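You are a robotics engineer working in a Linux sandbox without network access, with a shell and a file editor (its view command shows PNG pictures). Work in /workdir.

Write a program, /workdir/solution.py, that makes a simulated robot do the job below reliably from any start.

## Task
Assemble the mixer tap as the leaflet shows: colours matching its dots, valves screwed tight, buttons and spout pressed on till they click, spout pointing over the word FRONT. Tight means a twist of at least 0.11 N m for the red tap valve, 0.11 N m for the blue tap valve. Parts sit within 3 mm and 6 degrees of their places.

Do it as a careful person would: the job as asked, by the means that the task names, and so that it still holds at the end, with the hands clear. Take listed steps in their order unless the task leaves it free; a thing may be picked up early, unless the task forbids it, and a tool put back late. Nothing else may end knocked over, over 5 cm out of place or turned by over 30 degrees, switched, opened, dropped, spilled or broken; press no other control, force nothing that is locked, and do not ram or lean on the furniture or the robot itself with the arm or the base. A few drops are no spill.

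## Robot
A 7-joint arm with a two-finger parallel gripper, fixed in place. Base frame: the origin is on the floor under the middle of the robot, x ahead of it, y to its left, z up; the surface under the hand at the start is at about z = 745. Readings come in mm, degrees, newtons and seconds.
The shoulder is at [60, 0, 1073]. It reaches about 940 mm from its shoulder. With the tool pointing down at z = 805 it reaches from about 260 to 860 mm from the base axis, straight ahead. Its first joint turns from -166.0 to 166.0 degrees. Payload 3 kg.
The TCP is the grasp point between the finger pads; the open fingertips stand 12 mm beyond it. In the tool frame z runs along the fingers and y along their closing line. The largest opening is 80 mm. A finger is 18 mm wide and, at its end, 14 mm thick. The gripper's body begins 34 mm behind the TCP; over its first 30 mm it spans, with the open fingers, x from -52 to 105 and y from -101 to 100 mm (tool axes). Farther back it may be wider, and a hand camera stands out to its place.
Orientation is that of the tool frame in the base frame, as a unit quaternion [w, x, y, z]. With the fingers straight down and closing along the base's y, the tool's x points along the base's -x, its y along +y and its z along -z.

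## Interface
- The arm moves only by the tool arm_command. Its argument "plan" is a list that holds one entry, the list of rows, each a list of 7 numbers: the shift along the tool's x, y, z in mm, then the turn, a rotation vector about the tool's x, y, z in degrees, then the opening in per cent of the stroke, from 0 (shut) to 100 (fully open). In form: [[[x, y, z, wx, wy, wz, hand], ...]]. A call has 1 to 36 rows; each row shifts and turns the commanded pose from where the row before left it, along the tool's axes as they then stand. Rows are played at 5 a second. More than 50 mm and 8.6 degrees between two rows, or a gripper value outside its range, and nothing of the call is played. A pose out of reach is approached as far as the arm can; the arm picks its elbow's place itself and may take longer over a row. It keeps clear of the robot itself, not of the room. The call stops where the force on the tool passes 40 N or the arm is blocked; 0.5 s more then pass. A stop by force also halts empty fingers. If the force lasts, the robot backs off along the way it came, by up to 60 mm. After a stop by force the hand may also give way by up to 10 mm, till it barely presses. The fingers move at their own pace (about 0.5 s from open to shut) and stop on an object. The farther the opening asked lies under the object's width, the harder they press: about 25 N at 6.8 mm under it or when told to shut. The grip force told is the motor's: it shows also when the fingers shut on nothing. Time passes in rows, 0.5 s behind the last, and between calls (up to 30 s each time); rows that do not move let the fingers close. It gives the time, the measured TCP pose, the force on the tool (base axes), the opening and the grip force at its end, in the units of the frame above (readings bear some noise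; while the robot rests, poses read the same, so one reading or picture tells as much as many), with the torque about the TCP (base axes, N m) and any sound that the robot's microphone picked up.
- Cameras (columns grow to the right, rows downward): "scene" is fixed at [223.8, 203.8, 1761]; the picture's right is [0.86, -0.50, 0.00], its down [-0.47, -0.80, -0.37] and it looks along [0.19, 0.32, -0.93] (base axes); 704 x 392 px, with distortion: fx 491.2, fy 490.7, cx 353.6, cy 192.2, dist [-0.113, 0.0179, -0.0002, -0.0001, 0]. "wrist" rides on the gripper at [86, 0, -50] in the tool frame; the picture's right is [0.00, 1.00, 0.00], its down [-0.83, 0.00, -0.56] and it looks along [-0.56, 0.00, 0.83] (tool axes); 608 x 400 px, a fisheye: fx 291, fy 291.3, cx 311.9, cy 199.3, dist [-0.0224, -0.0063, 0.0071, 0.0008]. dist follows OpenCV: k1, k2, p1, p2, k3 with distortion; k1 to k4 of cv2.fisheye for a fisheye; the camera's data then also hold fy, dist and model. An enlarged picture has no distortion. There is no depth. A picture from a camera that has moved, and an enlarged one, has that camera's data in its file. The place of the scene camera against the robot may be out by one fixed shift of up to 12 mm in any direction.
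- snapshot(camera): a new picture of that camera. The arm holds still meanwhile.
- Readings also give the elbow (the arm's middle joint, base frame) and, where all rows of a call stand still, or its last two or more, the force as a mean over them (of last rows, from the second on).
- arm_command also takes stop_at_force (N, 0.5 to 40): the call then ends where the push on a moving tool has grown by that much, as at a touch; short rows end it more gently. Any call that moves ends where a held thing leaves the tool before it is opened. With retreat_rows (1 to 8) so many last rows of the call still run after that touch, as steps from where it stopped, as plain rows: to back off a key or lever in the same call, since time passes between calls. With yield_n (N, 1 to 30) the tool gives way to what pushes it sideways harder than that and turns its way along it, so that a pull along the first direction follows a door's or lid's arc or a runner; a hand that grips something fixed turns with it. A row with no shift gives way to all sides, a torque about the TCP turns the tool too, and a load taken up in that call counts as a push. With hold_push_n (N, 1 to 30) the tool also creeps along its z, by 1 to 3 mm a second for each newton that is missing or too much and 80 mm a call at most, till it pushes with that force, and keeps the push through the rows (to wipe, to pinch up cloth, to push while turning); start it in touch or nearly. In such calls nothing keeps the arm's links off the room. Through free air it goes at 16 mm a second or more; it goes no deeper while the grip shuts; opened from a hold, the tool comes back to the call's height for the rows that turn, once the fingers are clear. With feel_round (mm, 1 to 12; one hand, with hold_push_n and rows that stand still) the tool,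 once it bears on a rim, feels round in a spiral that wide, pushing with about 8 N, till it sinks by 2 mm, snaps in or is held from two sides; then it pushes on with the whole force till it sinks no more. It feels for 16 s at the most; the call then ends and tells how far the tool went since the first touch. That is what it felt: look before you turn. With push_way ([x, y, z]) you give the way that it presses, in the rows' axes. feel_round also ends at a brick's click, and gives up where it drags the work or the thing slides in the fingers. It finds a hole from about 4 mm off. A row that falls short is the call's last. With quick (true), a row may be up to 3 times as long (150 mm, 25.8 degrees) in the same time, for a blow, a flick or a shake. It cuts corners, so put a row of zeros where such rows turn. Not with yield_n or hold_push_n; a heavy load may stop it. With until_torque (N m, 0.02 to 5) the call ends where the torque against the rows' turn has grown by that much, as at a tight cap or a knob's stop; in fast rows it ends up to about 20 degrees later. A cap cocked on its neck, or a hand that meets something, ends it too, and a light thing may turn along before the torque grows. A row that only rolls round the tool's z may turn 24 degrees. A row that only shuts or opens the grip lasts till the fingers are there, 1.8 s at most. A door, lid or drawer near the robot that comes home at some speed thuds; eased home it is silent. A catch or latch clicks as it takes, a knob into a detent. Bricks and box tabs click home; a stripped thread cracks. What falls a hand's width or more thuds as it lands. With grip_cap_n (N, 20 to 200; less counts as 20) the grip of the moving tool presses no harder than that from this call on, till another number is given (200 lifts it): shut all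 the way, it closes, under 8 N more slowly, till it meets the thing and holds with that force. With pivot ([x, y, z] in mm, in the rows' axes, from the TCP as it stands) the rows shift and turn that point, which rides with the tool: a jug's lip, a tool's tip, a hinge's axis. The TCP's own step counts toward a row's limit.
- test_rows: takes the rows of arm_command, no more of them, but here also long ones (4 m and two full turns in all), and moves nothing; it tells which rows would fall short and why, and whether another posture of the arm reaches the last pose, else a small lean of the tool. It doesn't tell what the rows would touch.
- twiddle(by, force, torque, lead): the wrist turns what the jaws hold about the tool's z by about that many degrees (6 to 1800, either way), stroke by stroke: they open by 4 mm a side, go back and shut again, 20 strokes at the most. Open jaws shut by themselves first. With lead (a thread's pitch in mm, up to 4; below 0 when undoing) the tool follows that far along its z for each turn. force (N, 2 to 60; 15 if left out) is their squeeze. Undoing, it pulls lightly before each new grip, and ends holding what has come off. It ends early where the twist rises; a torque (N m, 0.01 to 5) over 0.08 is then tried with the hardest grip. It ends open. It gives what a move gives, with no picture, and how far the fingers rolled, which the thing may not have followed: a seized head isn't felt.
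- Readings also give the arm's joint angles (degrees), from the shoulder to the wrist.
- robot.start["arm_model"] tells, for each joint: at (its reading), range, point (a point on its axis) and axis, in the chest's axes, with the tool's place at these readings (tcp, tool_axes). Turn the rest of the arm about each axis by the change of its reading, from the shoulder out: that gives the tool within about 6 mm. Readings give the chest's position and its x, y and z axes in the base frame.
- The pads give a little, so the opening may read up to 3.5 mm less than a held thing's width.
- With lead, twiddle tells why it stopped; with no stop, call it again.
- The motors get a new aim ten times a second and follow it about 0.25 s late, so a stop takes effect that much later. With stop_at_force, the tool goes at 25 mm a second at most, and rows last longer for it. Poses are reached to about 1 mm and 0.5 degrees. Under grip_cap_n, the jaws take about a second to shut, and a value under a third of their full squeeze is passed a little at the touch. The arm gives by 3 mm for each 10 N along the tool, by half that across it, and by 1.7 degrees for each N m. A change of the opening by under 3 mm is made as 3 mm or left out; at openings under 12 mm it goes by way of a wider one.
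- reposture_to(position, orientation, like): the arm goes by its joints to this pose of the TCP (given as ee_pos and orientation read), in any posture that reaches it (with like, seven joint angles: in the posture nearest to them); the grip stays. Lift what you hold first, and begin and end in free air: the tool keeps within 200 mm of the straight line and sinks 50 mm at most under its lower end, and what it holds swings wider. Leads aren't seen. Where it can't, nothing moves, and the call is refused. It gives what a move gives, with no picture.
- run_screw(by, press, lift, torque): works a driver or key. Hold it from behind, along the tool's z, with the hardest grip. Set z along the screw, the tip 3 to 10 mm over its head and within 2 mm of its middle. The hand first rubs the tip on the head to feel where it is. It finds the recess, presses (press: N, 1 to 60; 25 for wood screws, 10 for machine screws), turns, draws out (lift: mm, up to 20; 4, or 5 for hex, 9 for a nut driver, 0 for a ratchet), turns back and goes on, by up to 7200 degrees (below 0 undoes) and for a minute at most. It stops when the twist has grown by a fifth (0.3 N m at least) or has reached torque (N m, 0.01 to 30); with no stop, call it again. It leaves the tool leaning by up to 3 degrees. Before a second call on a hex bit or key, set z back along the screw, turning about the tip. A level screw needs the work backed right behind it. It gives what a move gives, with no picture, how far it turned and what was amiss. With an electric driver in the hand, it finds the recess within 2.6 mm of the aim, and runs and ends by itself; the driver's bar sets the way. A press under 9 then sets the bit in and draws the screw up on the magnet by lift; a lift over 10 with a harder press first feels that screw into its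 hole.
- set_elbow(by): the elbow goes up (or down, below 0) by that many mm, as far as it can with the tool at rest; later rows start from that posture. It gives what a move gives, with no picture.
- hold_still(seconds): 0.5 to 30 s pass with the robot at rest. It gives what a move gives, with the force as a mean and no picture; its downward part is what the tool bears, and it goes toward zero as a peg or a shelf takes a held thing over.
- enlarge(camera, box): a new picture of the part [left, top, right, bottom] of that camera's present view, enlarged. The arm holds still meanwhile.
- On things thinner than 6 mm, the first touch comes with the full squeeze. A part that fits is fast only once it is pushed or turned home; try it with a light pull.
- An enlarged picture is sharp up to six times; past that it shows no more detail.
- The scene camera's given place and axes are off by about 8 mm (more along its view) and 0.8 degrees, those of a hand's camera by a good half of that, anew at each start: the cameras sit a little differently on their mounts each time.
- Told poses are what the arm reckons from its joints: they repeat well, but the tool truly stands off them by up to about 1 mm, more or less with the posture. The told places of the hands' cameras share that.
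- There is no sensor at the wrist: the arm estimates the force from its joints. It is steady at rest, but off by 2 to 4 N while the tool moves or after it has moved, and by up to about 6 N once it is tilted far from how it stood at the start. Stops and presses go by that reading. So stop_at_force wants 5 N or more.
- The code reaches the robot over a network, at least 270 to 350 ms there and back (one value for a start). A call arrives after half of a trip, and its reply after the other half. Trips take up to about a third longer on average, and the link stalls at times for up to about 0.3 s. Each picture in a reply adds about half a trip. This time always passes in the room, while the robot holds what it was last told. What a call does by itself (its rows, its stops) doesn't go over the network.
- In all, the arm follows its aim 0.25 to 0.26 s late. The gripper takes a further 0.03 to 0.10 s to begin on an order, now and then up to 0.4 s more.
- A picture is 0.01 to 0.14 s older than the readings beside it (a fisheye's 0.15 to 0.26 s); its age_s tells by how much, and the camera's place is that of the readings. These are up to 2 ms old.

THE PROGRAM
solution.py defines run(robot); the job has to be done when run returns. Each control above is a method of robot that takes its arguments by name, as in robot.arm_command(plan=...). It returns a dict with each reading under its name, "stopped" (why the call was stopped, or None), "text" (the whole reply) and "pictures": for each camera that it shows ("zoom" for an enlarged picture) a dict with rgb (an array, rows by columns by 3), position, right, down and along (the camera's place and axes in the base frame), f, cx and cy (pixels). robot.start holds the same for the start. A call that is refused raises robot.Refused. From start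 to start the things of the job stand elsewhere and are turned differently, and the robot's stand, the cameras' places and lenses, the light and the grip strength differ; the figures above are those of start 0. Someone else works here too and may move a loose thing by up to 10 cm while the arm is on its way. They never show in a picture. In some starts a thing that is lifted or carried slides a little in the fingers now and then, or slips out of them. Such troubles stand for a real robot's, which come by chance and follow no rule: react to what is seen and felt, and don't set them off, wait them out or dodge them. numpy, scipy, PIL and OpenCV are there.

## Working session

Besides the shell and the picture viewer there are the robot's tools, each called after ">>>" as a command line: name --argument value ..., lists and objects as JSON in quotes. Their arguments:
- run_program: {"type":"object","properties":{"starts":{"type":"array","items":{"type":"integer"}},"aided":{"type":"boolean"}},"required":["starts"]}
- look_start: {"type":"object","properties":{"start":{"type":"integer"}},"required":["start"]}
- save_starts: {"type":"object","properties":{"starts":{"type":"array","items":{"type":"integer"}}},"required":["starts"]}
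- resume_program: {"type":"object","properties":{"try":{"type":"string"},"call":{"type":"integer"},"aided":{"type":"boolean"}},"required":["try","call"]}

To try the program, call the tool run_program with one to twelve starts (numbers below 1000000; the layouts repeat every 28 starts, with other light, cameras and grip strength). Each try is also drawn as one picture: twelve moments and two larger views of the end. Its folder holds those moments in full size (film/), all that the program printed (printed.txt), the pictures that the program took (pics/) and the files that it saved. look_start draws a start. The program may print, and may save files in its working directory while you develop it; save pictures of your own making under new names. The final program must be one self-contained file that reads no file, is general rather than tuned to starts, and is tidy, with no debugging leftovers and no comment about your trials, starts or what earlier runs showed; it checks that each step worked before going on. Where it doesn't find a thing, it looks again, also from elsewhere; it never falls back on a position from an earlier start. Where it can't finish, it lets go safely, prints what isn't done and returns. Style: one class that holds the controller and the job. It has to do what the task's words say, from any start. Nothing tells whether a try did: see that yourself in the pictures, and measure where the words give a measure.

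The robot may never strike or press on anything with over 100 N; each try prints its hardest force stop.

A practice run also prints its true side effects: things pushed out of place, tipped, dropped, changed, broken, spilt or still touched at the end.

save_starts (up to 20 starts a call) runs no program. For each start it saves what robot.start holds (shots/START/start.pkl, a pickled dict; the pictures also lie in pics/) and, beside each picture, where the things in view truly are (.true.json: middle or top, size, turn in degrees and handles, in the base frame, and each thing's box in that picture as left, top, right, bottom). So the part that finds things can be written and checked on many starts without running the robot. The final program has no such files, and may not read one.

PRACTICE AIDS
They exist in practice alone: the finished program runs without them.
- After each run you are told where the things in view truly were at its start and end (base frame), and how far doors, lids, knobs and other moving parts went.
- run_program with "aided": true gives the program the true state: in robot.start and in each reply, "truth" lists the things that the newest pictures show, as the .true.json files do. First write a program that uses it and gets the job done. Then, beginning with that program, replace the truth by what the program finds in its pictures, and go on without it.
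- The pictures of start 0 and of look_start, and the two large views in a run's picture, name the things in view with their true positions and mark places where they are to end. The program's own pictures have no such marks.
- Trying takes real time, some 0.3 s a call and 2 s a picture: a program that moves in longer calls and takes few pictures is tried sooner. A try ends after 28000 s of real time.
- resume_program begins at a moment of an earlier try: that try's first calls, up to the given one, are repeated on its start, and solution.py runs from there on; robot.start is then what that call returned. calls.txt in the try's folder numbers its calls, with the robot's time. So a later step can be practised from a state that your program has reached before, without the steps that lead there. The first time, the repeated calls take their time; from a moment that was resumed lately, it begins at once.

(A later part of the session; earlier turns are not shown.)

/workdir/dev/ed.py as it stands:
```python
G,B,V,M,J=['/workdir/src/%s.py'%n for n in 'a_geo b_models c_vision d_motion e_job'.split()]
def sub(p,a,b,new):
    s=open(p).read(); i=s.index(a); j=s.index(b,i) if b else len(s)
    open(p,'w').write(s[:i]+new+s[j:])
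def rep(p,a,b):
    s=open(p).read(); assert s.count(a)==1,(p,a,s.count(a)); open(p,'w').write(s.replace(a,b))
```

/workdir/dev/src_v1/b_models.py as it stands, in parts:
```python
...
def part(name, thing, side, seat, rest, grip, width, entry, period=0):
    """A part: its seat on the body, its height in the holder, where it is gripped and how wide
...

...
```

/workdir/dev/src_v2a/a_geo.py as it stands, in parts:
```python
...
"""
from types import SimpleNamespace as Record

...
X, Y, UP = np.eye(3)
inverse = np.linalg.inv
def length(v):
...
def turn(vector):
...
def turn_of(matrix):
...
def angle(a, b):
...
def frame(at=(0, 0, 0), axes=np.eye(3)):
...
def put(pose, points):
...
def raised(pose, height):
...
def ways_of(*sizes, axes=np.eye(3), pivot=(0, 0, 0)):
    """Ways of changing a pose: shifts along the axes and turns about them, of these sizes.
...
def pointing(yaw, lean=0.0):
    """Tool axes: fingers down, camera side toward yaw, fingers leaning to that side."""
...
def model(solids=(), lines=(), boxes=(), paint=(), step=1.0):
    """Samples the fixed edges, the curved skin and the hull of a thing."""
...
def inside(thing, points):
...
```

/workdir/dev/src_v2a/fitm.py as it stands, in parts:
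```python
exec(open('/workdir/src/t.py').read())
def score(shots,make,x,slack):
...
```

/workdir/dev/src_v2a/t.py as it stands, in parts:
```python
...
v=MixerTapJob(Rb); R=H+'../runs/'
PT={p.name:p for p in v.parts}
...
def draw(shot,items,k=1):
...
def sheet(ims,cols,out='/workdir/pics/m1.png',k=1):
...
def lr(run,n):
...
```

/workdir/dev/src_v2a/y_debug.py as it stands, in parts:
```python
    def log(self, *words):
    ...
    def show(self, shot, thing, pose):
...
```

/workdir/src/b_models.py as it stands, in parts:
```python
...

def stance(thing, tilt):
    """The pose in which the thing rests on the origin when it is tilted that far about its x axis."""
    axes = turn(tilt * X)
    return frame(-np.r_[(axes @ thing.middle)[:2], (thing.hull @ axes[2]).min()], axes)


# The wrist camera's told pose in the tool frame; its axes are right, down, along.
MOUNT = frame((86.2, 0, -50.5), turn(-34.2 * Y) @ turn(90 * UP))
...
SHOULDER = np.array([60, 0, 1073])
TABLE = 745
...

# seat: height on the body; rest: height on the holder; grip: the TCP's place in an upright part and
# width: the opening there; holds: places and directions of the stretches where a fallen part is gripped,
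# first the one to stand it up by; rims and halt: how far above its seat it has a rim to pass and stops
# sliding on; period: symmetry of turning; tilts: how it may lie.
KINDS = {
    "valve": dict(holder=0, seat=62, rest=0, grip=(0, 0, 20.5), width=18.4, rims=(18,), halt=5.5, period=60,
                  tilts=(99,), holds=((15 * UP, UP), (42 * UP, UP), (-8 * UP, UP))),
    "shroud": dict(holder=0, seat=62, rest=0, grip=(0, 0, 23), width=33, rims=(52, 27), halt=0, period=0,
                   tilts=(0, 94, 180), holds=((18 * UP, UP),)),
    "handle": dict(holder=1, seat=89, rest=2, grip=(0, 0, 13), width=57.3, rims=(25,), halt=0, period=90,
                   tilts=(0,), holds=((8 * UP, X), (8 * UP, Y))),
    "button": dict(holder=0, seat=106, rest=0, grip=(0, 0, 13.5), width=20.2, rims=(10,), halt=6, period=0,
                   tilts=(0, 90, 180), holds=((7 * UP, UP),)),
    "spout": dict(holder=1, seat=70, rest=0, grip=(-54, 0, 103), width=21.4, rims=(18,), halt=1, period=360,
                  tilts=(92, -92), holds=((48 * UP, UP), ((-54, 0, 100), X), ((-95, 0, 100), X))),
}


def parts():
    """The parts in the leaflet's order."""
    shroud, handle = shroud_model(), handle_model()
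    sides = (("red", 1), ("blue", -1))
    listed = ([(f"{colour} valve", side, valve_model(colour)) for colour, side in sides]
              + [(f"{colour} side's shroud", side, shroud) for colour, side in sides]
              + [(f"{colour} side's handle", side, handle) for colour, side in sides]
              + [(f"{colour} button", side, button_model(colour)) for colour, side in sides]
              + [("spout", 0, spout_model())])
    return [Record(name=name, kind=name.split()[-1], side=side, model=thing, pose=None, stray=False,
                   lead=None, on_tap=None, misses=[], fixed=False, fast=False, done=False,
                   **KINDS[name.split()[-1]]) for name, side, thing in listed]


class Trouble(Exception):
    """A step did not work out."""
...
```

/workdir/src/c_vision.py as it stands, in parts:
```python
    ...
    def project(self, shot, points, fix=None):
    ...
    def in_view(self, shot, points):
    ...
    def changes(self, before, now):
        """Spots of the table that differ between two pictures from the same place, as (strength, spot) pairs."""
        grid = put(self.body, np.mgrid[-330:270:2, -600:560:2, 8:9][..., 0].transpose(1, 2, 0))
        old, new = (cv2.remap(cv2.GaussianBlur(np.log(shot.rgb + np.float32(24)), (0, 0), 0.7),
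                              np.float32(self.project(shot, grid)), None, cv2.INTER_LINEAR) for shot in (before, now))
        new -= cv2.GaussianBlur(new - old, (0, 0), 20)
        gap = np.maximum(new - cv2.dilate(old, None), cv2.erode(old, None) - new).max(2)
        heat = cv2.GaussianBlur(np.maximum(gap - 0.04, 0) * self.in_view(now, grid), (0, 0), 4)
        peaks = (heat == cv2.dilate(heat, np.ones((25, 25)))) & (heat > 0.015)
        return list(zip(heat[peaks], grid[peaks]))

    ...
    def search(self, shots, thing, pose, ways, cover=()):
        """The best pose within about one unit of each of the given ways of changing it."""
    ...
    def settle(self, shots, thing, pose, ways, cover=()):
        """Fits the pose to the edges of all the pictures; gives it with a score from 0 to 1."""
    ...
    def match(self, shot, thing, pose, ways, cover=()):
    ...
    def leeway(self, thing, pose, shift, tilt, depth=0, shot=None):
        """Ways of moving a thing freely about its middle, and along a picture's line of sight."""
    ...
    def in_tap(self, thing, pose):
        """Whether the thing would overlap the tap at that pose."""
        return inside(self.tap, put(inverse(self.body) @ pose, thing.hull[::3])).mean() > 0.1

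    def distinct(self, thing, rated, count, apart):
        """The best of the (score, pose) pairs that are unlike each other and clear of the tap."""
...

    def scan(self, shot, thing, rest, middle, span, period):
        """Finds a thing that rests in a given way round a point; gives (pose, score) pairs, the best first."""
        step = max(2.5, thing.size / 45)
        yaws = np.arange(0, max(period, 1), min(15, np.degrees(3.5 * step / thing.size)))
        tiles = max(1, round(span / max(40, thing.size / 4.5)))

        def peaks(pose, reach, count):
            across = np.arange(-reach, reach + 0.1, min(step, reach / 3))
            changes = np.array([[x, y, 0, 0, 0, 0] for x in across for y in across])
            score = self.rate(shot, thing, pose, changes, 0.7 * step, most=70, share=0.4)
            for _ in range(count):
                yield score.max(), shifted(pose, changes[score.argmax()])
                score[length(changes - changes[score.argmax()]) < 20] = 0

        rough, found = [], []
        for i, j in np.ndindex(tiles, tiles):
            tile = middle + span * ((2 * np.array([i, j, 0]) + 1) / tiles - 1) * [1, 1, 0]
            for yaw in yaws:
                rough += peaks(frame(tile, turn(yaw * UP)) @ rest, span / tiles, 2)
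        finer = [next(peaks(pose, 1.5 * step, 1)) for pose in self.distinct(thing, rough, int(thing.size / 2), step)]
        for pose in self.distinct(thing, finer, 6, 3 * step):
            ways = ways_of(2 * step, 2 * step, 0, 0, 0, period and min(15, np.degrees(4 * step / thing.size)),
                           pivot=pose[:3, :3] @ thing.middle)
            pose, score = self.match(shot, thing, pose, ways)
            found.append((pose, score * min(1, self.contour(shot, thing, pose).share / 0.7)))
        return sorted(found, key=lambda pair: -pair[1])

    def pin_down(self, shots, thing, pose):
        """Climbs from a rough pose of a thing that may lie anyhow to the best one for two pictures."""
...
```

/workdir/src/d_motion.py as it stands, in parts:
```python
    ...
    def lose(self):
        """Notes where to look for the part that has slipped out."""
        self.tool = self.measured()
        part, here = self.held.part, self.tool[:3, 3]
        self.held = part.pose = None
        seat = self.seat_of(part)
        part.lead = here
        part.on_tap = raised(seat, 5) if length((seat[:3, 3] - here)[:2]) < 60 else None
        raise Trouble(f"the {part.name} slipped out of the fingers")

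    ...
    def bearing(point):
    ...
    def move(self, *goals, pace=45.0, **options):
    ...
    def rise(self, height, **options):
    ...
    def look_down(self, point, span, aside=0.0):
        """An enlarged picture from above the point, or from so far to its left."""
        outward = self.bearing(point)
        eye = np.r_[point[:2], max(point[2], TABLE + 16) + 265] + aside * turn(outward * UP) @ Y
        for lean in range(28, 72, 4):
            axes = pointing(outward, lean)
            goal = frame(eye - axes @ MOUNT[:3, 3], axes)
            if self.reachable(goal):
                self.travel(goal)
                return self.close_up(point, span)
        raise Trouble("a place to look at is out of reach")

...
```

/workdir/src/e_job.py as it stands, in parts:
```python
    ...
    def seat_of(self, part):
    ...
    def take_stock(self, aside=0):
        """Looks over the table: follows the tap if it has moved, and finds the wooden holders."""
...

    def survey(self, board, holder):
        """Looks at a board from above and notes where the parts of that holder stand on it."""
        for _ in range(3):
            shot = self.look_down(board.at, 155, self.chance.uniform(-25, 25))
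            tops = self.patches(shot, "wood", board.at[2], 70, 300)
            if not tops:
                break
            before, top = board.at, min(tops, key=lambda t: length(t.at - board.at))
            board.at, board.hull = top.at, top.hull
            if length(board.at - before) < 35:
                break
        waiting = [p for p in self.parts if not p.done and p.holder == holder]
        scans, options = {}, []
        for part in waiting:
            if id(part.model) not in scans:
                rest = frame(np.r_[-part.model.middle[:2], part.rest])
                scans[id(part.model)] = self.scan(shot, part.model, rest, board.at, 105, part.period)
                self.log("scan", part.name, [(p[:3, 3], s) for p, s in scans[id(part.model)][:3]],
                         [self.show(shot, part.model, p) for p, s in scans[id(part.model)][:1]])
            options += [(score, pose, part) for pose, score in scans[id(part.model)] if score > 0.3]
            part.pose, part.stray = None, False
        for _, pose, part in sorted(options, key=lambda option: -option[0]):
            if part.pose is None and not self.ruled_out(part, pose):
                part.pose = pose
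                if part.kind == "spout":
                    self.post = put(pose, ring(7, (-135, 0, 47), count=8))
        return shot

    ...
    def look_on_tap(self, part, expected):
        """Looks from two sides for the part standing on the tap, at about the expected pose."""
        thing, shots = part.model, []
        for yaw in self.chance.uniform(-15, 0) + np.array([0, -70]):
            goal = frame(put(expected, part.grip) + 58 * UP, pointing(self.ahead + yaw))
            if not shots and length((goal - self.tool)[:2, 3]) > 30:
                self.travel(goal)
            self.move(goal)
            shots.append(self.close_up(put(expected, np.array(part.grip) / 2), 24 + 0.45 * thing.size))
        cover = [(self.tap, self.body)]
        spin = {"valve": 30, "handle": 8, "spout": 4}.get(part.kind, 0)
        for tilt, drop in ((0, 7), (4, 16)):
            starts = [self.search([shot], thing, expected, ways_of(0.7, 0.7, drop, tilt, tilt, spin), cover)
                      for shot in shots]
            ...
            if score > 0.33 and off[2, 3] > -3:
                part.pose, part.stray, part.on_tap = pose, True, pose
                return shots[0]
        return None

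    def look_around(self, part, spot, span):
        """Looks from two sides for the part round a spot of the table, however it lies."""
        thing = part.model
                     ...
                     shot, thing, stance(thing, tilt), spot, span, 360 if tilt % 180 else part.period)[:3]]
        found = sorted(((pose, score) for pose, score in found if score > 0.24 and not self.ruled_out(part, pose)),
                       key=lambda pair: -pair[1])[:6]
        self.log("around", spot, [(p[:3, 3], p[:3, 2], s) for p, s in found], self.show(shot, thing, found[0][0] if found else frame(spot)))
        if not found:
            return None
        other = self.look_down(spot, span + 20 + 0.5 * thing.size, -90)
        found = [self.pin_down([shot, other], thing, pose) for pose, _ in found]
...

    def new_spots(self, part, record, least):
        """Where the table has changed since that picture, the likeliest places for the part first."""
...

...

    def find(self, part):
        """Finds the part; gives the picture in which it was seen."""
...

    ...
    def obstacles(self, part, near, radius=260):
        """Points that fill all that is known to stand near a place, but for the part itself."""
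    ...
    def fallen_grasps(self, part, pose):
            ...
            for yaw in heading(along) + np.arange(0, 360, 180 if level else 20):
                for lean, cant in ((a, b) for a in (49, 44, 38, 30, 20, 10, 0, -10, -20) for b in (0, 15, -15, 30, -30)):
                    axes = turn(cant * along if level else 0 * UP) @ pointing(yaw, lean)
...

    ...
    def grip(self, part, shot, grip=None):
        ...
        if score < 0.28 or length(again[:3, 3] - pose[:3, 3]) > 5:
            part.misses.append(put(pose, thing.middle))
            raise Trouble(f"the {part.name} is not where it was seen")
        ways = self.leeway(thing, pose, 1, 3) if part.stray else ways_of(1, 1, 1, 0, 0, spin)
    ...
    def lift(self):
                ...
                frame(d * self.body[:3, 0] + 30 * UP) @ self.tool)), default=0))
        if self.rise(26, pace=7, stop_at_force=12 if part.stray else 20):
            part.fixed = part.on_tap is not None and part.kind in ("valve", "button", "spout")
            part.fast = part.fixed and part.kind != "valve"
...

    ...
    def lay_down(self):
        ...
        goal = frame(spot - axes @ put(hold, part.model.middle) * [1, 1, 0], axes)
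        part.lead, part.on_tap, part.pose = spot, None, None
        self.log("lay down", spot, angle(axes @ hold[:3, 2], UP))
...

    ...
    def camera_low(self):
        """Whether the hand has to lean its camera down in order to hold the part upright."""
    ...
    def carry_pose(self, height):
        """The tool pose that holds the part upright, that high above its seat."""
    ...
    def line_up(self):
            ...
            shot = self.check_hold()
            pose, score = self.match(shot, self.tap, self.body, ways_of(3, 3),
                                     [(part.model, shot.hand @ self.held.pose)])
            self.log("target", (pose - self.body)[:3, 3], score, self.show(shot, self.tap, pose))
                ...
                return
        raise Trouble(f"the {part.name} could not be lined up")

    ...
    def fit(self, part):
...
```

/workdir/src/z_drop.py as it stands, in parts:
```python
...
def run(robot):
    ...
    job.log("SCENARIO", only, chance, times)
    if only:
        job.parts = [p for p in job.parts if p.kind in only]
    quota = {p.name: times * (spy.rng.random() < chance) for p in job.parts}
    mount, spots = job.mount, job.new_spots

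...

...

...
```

```bash
cd /workdir; ./lg.sh 024_start9 297 380 "aside|press|boards|stock"; ./lg.sh 024_start9 750 800 "aside|press"; for s in 1 2 7; do echo; ./lg.sh 024_start$s 60 900 "aside|press|boards|view|stock|body|fingers|every row|scan|both|twiddle|near|seat|changes|around"; done | cut -c1-130; python3 mont.py pics/m1.png 3 0.8 runs/024_start3/v046.jpg runs/024_start10/v033.jpg runs/024_start8/v021.jpg runs/024_start9/v044.jpg runs/024_start0/v041.jpg runs/024_start0/v042.jpg
```

```text
297 stray [504,192,756] [0.91,-0.39,-0.14] 0.49 True False v043 <blue valve [521,186,755] y72.0 t98>
297 test every row is in reach
315 near [0.29,-0.01,-0.13] 0.45 v044 <blue valve [521,186,755] y72.0 t98>
315 both [504,192,757] 66.8 [0.91,-0.39,-0.15] 0.45
315 test every row is in reach
321 width 17.9 lean 49.0 yaw 111
!! 323 arm_command stopped in row 6: the held thing left the tool; the commanded pose is now the measured one [518,186,789] [0.9,-0.7,-0.6] 0.0
323 TROUBLE the blue valve slipped out of the fingers
337 around [518,186,753] [[[515,181,756],[0.89,-0.43,-0.15],0.56]] v045 <blue valve [532,175,755] y59.0 t98>
342 stray [515,182,757] [0.89,-0.42,-0.14] 0.52 True False v046 <blue valve [532,175,755] y59.0 t98>
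342 test every row is in reach
359 near [0.34,-0.44,-0.42] 0.48 v047 <blue valve [532,175,755] y59.0 t98>
359 both [515,181,758] 64.53 [0.89,-0.42,-0.16] 0.45
359 test every row is in reach
366 width 22.2 lean 49.0 yaw 109
755 lower 0.32 [1.0,1.5,-0.1]
762 seat [-0.12,-0.07,0.32] [-0.53,-0.17,89.7] 0.5 v088 <shroud [509,430,820] y-68.0 t0> v089 <shroud [509,430,820] y-68.0 t0>
762 DONE red side's handle 207 MB
768 stock [-1.12,-1.82,0.0] -0.63 0.44 v090 <body [572,367,780] y-45.0 t0>
768 boards [[[777,213,771],0],[[311,649,771],2]]
776 scan blue side's handle [[[850,201,773],0.41],[[851,201,773],0.26],[[850,201,773],0.24]] ['v091 <handle [852,201,781] y-45.0 t0>']
776 TROUBLE the holder can't be drawn nearer
781 scan blue side's handle [[[850,201,773],0.41],[[850,201,773],0.23],[[850,201,773],0.22]] ['v092 <handle [852,201,781] y-45.0 t0>']
781 TROUBLE the holder can't be drawn nearer
785 scan blue side's handle [[[850,201,773],0.42],[[850,201,773],0.23],[[669,293,773],0.22]] ['v093 <handle [852,201,781] y-45.0 t0>']
785 TROUBLE the holder can't be drawn nearer
789 scan blue side's handle [[[850,201,773],0.47],[[850,201,773],0.23],[[850,201,773],0.23]] ['v094 <handle [852,201,781] y-45.0 t0>']
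789 TROUBLE the holder can't be drawn nearer
793 scan blue side's handle [[[850,201,773],0.45],[[850,201,773],0.24],[[669,294,773],0.23]] ['v095 <handle [852,201,781] y-45.0 t0>']
793 TROUBLE the holder can't be drawn nearer
798 scan blue side's handle [[[850,202,773],0.44],[[850,202,773],0.22],[[850,202,773],0.22]] ['v096 <handle [852,201,781] y-45.0 t0>']
798 TROUBLE the holder can't be drawn nearer

62.8 width 18.4 lean 0.0 yaw -54.89
65.0 DROP red valve 3 20 [254,634,918]
68.0 TROUBLE the red valve slipped out of the fingers
75.9 truth [[[254,635,788],-39.0,0],[[191,685,788],-38.0,0]]
120 width 18.0 lean 0.0 yaw -54.48
131 held [-0.49,0.01,21.88] was [0.0,0.0,20.5] [0.1,-0.37,0.47] 0.62 v018 <red valve [472,467,856] y15.0 t0>
131 target [-0.02,0.14,0.0] 0.66 v019 <body [537,403,780] y-45.0 t0>
139 lower 5.88 [0.2,-0.8,0.7]
224 DONE red valve 207 MB
255 width 18.4 lean 0.0 yaw -51.91
257 DROP blue valve 4 28 [190,684,936]
261 TROUBLE the blue valve slipped out of the fingers
269 truth [[[473,467,824],15.0,0],[[191,685,788],-45.0,0]]
!! 285 arm_command out of reach,approached as far as the arm can: row 11 (row 11: the arm would meet the robot's body; short by 9.
!! 286 arm_command out of reach,approached as far as the arm can: row 1 (row 1: the arm would meet the robot's body; short by 13.0
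!! 287 arm_command out of reach,approached as far as the arm can: row 1 (row 1: the arm would meet the robot's body; short by 13.0
322 width 18.4 lean 0.0 yaw -59.14
335 held [0.44,0.07,20.96] was [0.0,0.0,20.5] [-0.37,-0.17,-0.64] 0.61 v030 <blue valve [601,340,858] y14.0 t0>
335 target [-0.08,-0.2,0.0] 0.63 v031 <body [537,403,780] y-45.0 t0>
343 lower 5.69 [-1.3,-1.5,0.8]
428 DONE blue valve 207 MB

62.6 width 18.4 lean 0.0 yaw -64.46
64.9 DROP red valve 6 20 [256,632,943]
68.7 TROUBLE the red valve slipped out of the fingers
76.3 truth [[[258,633,788],-49.0,0],[[205,693,788],-50.0,0]]
121 width 18.4 lean 0.0 yaw -64.09
132 held [-0.07,-0.01,20.67] was [0.0,0.0,20.5] [-0.27,-0.0,-0.2] 0.52 v018 <red valve [476,469,860] y15.0 t0>
132 target [-0.13,0.01,0.0] 0.48 v019 <body [537,403,780] y-45.0 t0>
140 lower 14.84 [0.3,0.4,1.0]
143 lower 14.84 [2.0,0.4,-1.0]
!! 151 arm_command stopped in row 3: it sank and bears again,or is held from two sides; the commanded pose is now the measured one
151 felt stopped in row 3: it sank and bears again,or is held from two sides; the commanded pose is now the measured one ['chest p
151 lower 5.04 [1.8,0.6,-1.1]
250 DONE red valve 207 MB
282 width 18.4 lean 0.0 yaw -58.34
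285 DROP blue valve 13 28 [336,575,944]
290 TROUBLE the blue valve slipped out of the fingers
298 truth [[[474,467,824],15.0,0],[[356,548,755],156,98]]
312 stray [346,561,756] [0.6,-0.78,-0.16] 0.45 True False v027 <blue valve [356,548,755] y156 t98>
330 width 20.9 lean 0.0 yaw -97.54
334 lay down [431,297,745] 98.76
365 stray [448,295,757] [-0.97,0.2,-0.15] 0.39 True False v030 <blue valve [432,298,755] y21.0 t98>
382 width 21.1 lean 49.0 yaw -56.38
399 held [7.07,-0.01,16.28] was [5.3,0.0,15.07] [-2.32,-0.18,0.47] 0.44 v032 <blue valve [601,340,858] y-5.0 t3>
399 target [1.01,0.02,0.0] 0.55 v033 <body [537,403,780] y-45.0 t0>
402 held [7.02,-0.01,16.32] was [7.07,-0.01,16.28] [-0.1,-0.03,-0.07] 0.41 v034 <blue valve [603,340,860] y-5.0 t0>
402 target [-1.39,0.4,0.0] 0.58 v035 <body [537,403,780] y-45.0 t0>
411 lower 5.54 [0.3,-1.3,-0.1]
440 width 18.4 lean 0.0 yaw -79.73
445 TROUBLE the blue valve did not come free
464 width 18.4 lean 0.0 yaw -79.65
551 DONE blue valve 207 MB

61.7 width 18.1 lean 0.0 yaw -50.67
63.8 DROP red valve 3 19 [264,635,917]
67.0 TROUBLE the red valve slipped out of the fingers
75.0 truth [[[264,635,788],-34.0,0],[[198,681,788],-35.0,0]]
106 width 18.1 lean 0.0 yaw -49.19
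117 held [-0.54,-0.05,20.87] was [0.0,0.0,20.5] [0.09,0.06,0.76] 0.59 v017 <red valve [473,465,860] y15.0 t0>
117 target [0.03,-0.0,0.0] 0.6 v018 <body [537,403,780] y-45.0 t0>
125 lower 5.23 [0.6,-1.1,-0.2]
202 DONE red valve 207 MB
233 width 18.1 lean 0.0 yaw -49.26
235 DROP blue valve 13 28 [332,567,942]
240 TROUBLE the blue valve slipped out of the fingers
248 truth [[[474,467,824],15.0,0],[[376,639,755],11.0,98]]
262 stray [377,622,757] [-0.11,0.98,-0.14] 0.51 True False v026 <blue valve [376,639,755] y11.0 t98>
279 width 20.8 lean 20.0 yaw 51.72
282 lay down [431,296,745] 98.11
321 stray [446,292,757] [-0.97,0.21,-0.15] 0.43 True False v029 <blue valve [430,296,755] y84.0 t98>
338 width 18.4 lean 49.0 yaw -57.13
354 held [8.97,-0.06,18.74] was [5.31,-0.0,15.06] [-13.8,0.18,2.09] 0.4 v031 <blue valve [597,339,855] y-156 t14>
354 target [-1.49,-0.21,0.0] 0.55 v032 <body [537,403,780] y-45.0 t0>
358 held [9.1,-0.06,18.56] was [8.97,-0.06,18.74] [-0.61,-0.26,2.26] 0.4 v033 <blue valve [599,339,860] y-157 t0>
358 target [0.3,0.01,0.0] 0.63 v034 <body [537,403,780] y-45.0 t0>
366 lower 5.42 [3.4,1.3,2.1]
395 width 20.5 lean 0.0 yaw -73.13
398 TROUBLE the blue valve did not come free
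418 width 18.4 lean 0.0 yaw -60.41
496 DONE blue valve 207 MB
```

View /workdir/pics/m1.png

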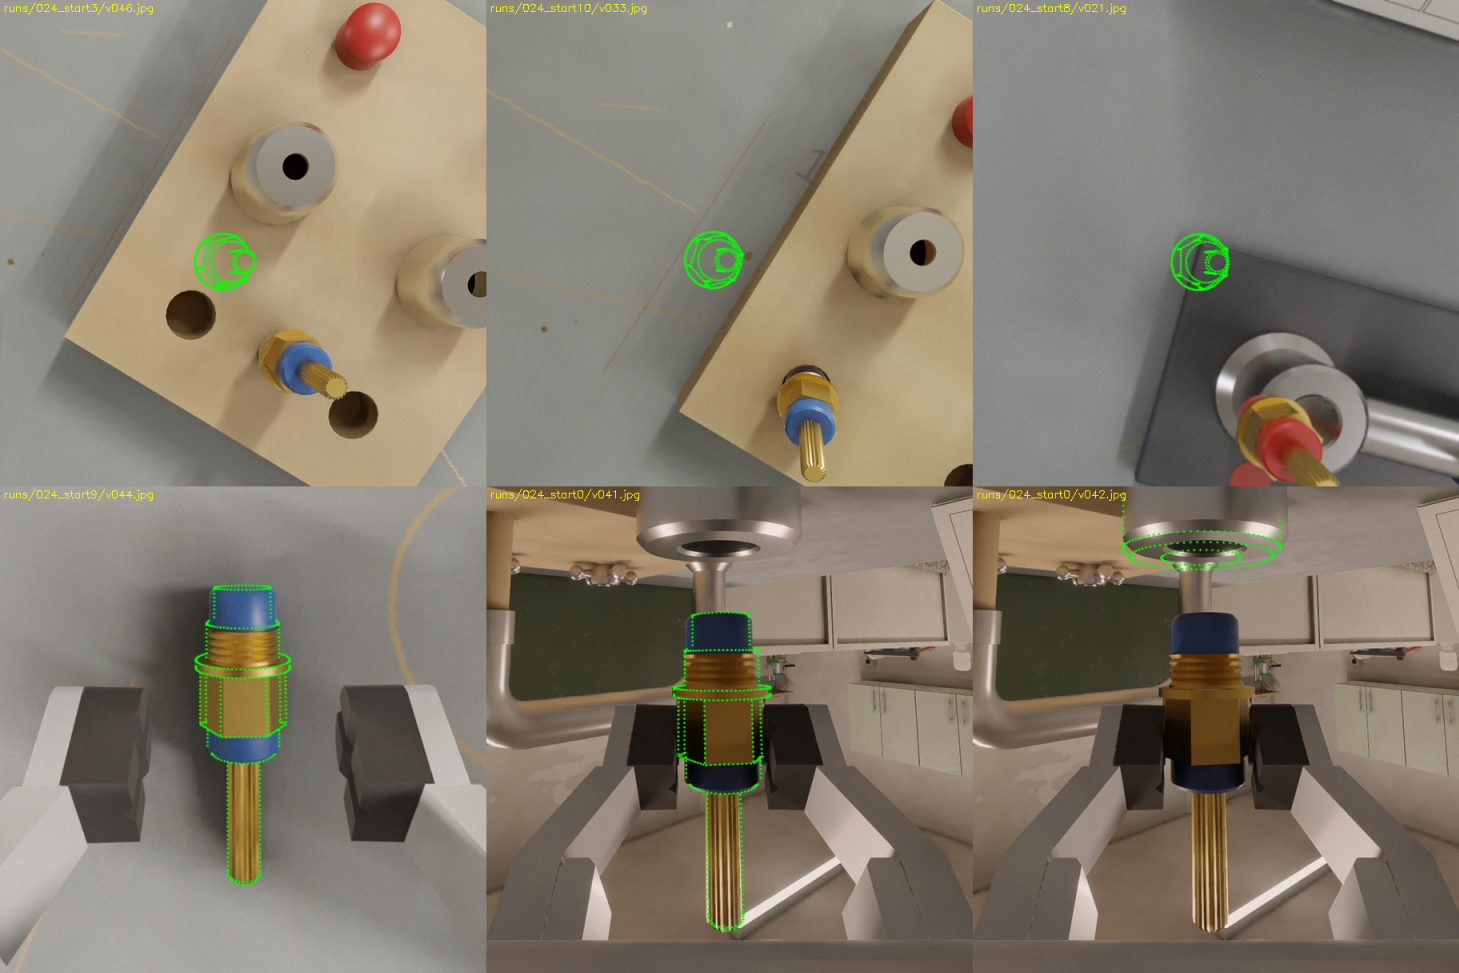

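```bash
cd /workdir; cat > /tmp/e.py <<'E'
exec(open('/workdir/dev/ed.py').read())
sub(B,"def stance(thing, tilt):","# The wrist camera's told",'''def stance(thing, tilt, spin=0):
    """The pose in which the thing rests on the origin when it is spun about its z, then tilted about x."""
    axes = turn(tilt * X) @ turn(spin * UP)
    return frame(-np.r_[(axes @ thing.middle)[:2], (thing.hull @ axes[2]).min()], axes)


''')
sub(B,"# seat: height on the body;","def parts():",'''# seat: height on the body; rest: height on the holder; grip: the TCP's place in an upright part and
# width: the opening there; holds: places and directions of the stretches where a fallen part is gripped,
# first the one to stand it up by; rims and halt: how far above its seat it has a rim to pass and stops
# sliding on; period: symmetry of turning; stances: tilts and spins at which it may come to rest.
ANY_TILT = [(tilt, 0) for tilt in (0, 22, 45, 68, 92, 115, 138, 160, 180)]
KINDS = {
    "valve": dict(holder=0, seat=62, rest=0, grip=(0, 0, 20.5), width=18.4, rims=(18,), halt=5.5, period=60,
                  holds=((15 * UP, UP), (42 * UP, UP), (-8 * UP, UP)),
                  stances=[(tilt, 0) for tilt in (0, 18, 38, 58, 78, 99, 120)]),
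    "shroud": dict(holder=0, seat=62, rest=0, grip=(0, 0, 23), width=33, rims=(52, 27), halt=0, period=0,
                   holds=((18 * UP, UP),), stances=ANY_TILT),
    "handle": dict(holder=1, seat=89, rest=2, grip=(0, 0, 13), width=57.3, rims=(25,), halt=0, period=90,
                   holds=((8 * UP, X), (8 * UP, Y)),
                   stances=[(0, 0)] + [(tilt, spin) for tilt in (20, 42, 75) for spin in (0, 45)]),
    "button": dict(holder=0, seat=106, rest=0, grip=(0, 0, 13.5), width=20.2, rims=(10,), halt=6, period=0,
                   holds=((7 * UP, UP),), stances=ANY_TILT),
    "spout": dict(holder=1, seat=70, rest=0, grip=(-54, 0, 103), width=21.4, rims=(18,), halt=1, period=360,
                  holds=((48 * UP, UP), ((-54, 0, 100), X), ((-95, 0, 100), X)),
                  stances=[(10, 90)] + [(side * tilt, spin) for side in (1, -1)
                                        for tilt, spin in ((92, 0), (112, 0), (72, 0), (92, 16), (92, -16))]),
}


''')
rep(V,'''        heat = cv2.GaussianBlur(np.maximum(gap - 0.04, 0) * self.in_view(now, grid), (0, 0), 4)
''','''        valid = (self.in_view(now, grid) & (length(self.project(now, grid) - now.centre) < 0.97 * now.f)
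                 & (np.abs(length((grid - SHOULDER)[..., :2]) - 620) < 300))
        heat = cv2.GaussianBlur(np.maximum(gap - 0.04, 0) * valid, (0, 0), 4)
''')
rep(V,'''        return inside(self.tap, put(inverse(self.body) @ pose, thing.hull[::3])).mean() > 0.1
''','''        return inside(self.tap, put(inverse(self.body) @ pose, thing.hull[thing.hull[:, 2] > 0][::3])).mean() > 0.1
''')
sub(V,"    def scan(self","        def peaks",'''    def scan(self, shot, thing, rest, middles, span, period, count):
        """Finds a thing that rests in a given way round some points; gives (pose, score) pairs, the best first."""
        step = max(2.5, thing.size / 45)
        yaws = np.arange(0, max(period, 1), min(15, np.degrees(4 * step / thing.size)))
        tiles = max(1, round(span / max(45, thing.size / (4 if span > 100 else 2))))

''')
sub(V,"        rough, found = [], []","            ways = ways_of(2 * step",'''        rough, found = [], []
        for middle, (i, j), yaw in product(middles, np.ndindex(tiles, tiles), yaws):
            tile = middle + span * ((2 * np.array([i, j, 0]) + 1) / tiles - 1) * [1, 1, 0]
            rough += peaks(frame(tile, turn(yaw * UP)) @ rest, span / tiles, 2)
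        finer = [next(peaks(pose, 1.5 * step, 1)) for pose in self.distinct(thing, rough, 10 * count, step)]
        for pose in self.distinct(thing, finer, count, 3 * step):
''')
rep(G,"from types import","from itertools import product\nfrom types import")
rep(J,"for lean, cant in ((a, b) for a in (49, 44, 38, 30, 20, 10, 0, -10, -20) for b in (0, 15, -15, 30, -30)):","for lean, cant in product((49, 44, 38, 30, 20, 10, 0, -10, -20), (0, 15, -15, 30, -30)):")
rep(J,"self.scan(shot, part.model, rest, board.at, 105, part.period)","self.scan(shot, part.model, rest, [board.at], 105, part.period, 6)")
rep(M,'''        outward = self.bearing(point)
        eye = np.r_[point[:2], max(point[2], TABLE + 16) + 265] + aside * turn(outward * UP) @ Y
        for lean in range(28, 72, 4):
            axes = pointing(outward, lean)
''','''        outward = self.bearing(point)
        eye = np.r_[point[:2], np.clip(point[2], TABLE + 16, TABLE + 40) + 265] + aside * turn(outward * UP) @ Y
        for lean in range(28, 72, 4):
            axes = pointing(outward + 180 * (length((point - SHOULDER)[:2]) < 500), lean)
''')
sub(J,'''        cover = [(self.tap, self.body)]
''',"        spin = {",'''        before = self.body
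        self.follow_tap(shots, [(thing, expected)])
        expected, cover = self.body @ inverse(before) @ expected, [(self.tap, self.body)]
''')
rep(J,'''                part.pose, part.stray, part.on_tap = pose, True, pose
''','''                part.pose, part.stray, part.on_tap = pose, True, pose
                part.fixed |= part.kind == "valve" and off[2, 3] < 7.5 and angle(off[:3, 2], UP) < 3
''')
rep(J,'''    def survey(self, board, holder):''','''    def follow_tap(self, shots, cover):
        """Corrects the tap's place from close pictures; False if it does not show near that place."""
        start = self.search(shots, self.tap, self.body, ways_of(3, 3), cover)
        pose, score = self.settle(shots, self.tap, start, ways_of(3, 3), cover)
        self.log("target", (pose - self.body)[:3, 3], score, self.show(shots[0], self.tap, pose))
        if score > 0.28:
            self.body = pose
        return score > 0.28

    def survey(self, board, holder):''')
sub(J,'''            pose, score = self.match(shot, self.tap, self.body, ways_of(3, 3),
''','''        raise Trouble(f"the {part.name} could not be lined up")''','''            if not self.camera_low() and not self.follow_tap([shot], [(part.model, shot.hand @ self.held.pose)]):
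                self.take_stock()
            elif length(turn_of(inverse(self.tool) @ self.carry_pose(0))) < 2:
                return
''')
sub(J,"    def look_around(self","        found = sorted(((pose",'''    def look_around(self, part, spots, span):
        """Looks from two sides for the part, which may rest anyhow at about the height of one of the spots."""
        thing, middle = part.model, np.mean(spots, axis=0)
        field = span + 20 + 0.5 * thing.size + length(spots[0][:2] - middle[:2])
        shot = self.look_down(middle, field, self.chance.uniform(30, 60))
        found = [self.match(shot, thing, pose, self.leeway(thing, pose, 1.5, 10, 18, shot))
                 for tilt, spin in part.stances for pose, _ in self.scan(
                     shot, thing, stance(thing, tilt, spin), spots, span, 360 if tilt % 180 else part.period, 2)]
''')
rep(J,'''self.log("around", spot, [(p[:3, 3], p[:3, 2], s) for p, s in found], self.show(shot, thing, found[0][0] if found else frame(spot)))''',
'''self.log("around", spots[0], len(spots), [s for p, s in found], self.show(shot, thing, found[0][0] if found else frame(middle)))''')
rep(J,"other = self.look_down(spot, span + 20 + 0.5 * thing.size, -90)","other = self.look_down(middle, field, -90)")
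sub(J,"    def new_spots(self","    def find(self",'''    def perches(self, part, spot, eye):
        """The points on a line of sight to the table that lie just over the table or over something known."""
        points = [spot + (eye - spot) * rise / (eye - spot)[2] - 4 * UP for rise in (0, 24, 48, 72)]
        return [p for p in points if p is points[0] or (self.obstacles(part, p, 35)[:, 2] > p[2] - 17).any()]

    def new_spots(self, part, record, least):
        """Where the table has changed since that picture, the likeliest places for the part first."""
        shot = self.take_stock()
        lead = self.body[:3, 3] if part.lead is None else part.lead
        changes = sorted((change for change in self.changes(record, shot) if change[0] > least),
                         key=lambda change: length(change[1] - lead) / 150 - np.log(change[0]))
        self.log("changes", [(100 * h, s[:2]) for h, s in changes[:8]])
        return [self.perches(part, spot, self.eye(shot)) for _, spot in changes[:6]]

    def looks(self, part):
        """The places to look for the part, the likeliest first, as (method, arguments...)."""
        near, lead = 22 + 0.3 * part.model.size, part.lead
        if part.on_tap is not None:
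            yield self.look_on_tap, part.on_tap
        elif lead is not None and part.stray:
            yield self.look_around, self.perches(part, np.r_[lead[:2], TABLE + 8], lead + 500 * UP), near
        elif lead is None or any(length((board.at - lead)[:2]) < 100 for board in self.boards):
            yield self.look_on_holders, None
        for record, least, aside in ((-1, 0.06, 0), (-1, 0, 20), (0, 0.03, -20), (-1, 0, 10)):
            spots = self.new_spots(part, self.records[record], least)
            if part.on_tap is not None and aside:
                yield self.look_on_tap, raised(self.seat_of(part), 4)
            for perches in spots:
                yield self.look_around, perches, near
            yield self.look_on_holders, aside
            if aside < 0:
                for x, y in product((20, -160, 170), (200, -200, 0, 400, -400)):
                    yield self.look_around, [put(self.body, [x, y, 12])], 110

''')
rep(J,'''            part.misses.append(put(pose, thing.middle))
''','''            part.lead, part.stray = put(pose, thing.middle), True
            part.misses.append(part.lead)
''')
rep(J,"part.lead, part.on_tap, part.pose = spot, None, None","part.lead, part.stray, part.on_tap, part.pose = spot, True, None, None")
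rep(M,'''        part.lead = here
''','''        part.lead, part.stray = here, part.stray and here[2] < TABLE + 80
''')
rep(J,'''        if self.rise(26, pace=7, stop_at_force=12 if part.stray else 20):
''','''        up = self.held.origin[:3, 2] if angle(self.held.origin[:3, 2], UP) < 30 else UP
        if self.move(frame(26 * up) @ self.tool, pace=7, stop_at_force=12 if part.stray else 20):
''')
# debug scenario keeps all the parts known
D='/workdir/src/z_drop.py'
rep(D,'''    if only:
        job.parts = [p for p in job.parts if p.kind in only]
''','''    fit = job.fit
    job.fit = lambda part: fit(part) if not only or part.kind in only else None
''')
E
python3 /tmp/e.py; ./mk.sh z_dbg; python3 dev/lint.py
cat > /tmp/a.py <<'E'
exec(open('/workdir/src/t.py').read())
ims=[]
for run,n,name,spots in (('024_start3',46,'blue valve',[(245,705,774)]),('024_start10',33,'blue valve',[(245,725,774)]),('024_start8',21,'red valve',[(390,560,798),(390,560,822)]),('023_start15',124,'spout',[(580,-390,750),(580,-390,774)])):
    s,p=lr(run,n); part=PT[name]; thing=part.model; spots=np.array(spots,float); span=22+.3*thing.size
    t=time.time()
    found = [v.match(s, thing, pose, v.leeway(thing, pose, 1.5, 10, 18, s)) for tilt, spin in part.stances for pose, _ in v.scan(s, thing, stance(thing, tilt, spin), spots, span, 360 if tilt % 180 else part.period, 2)]
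    found.sort(key=lambda q:-q[1]); print(run,time.time()-t,[(put(q,thing.middle).round().tolist(),round(angle(q[:3,2],UP)),round(float(x),2)) for q,x in found[:4]])
    ims.append(draw(s,[(thing,found[0][0])]))
    if name=='spout':
        o,_=lr(run,125); t=time.time()
        for q,x in found[:3]:
            q,x=v.pin_down([s,o],thing,q); print(put(q,thing.middle),angle(q[:3,2],UP),x,time.time()-t)
        ims.append(draw(o,[(thing,v.pin_down([s,o],thing,found[0][0])[0])]))
sheet(ims,3,k=.8)
E
python3 /tmp/a.py
```

```text
unknown self. set()
unused methods set()
unused attrs set()
undefined set()
unused top set()
long lines [1411, 1415, 1430]
024_start3 11.956949472427368 [([252.0, 693.0, 806.0], 0, 0.48), ([253.0, 692.0, 803.0], 1, 0.47), ([252.0, 693.0, 806.0], 0, 0.44), ([252.0, 693.0, 806.0], 0, 0.42)]
024_start10 11.105783462524414 [([249.0, 704.0, 795.0], 18, 0.53), ([249.0, 704.0, 795.0], 18, 0.52), ([251.0, 701.0, 785.0], 20, 0.51), ([249.0, 704.0, 794.0], 18, 0.5)]
024_start8 13.448651313781738 [([388.0, 549.0, 845.0], 1, 0.6), ([388.0, 549.0, 845.0], 1, 0.55), ([388.0, 549.0, 844.0], 1, 0.53), ([388.0, 548.0, 844.0], 2, 0.46)]
023_start15 53.402541160583496 [([584.0, -384.0, 775.0], 113, 0.42), ([595.0, -386.0, 748.0], 100, 0.38), ([601.0, -385.0, 769.0], 95, 0.34), ([603.0, -383.0, 770.0], 96, 0.32)]
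[ 585.13 -384.35  775.21] 111.92216345778068 0.4294117647058824 0.981203556060791
[ 590.9  -382.34  758.13] 112.95072730028235 0.3871417797888386 3.236569404602051
[ 597.37 -378.53  782.23] 96.90139277664309 0.3238235294117647 4.888101816177368
```

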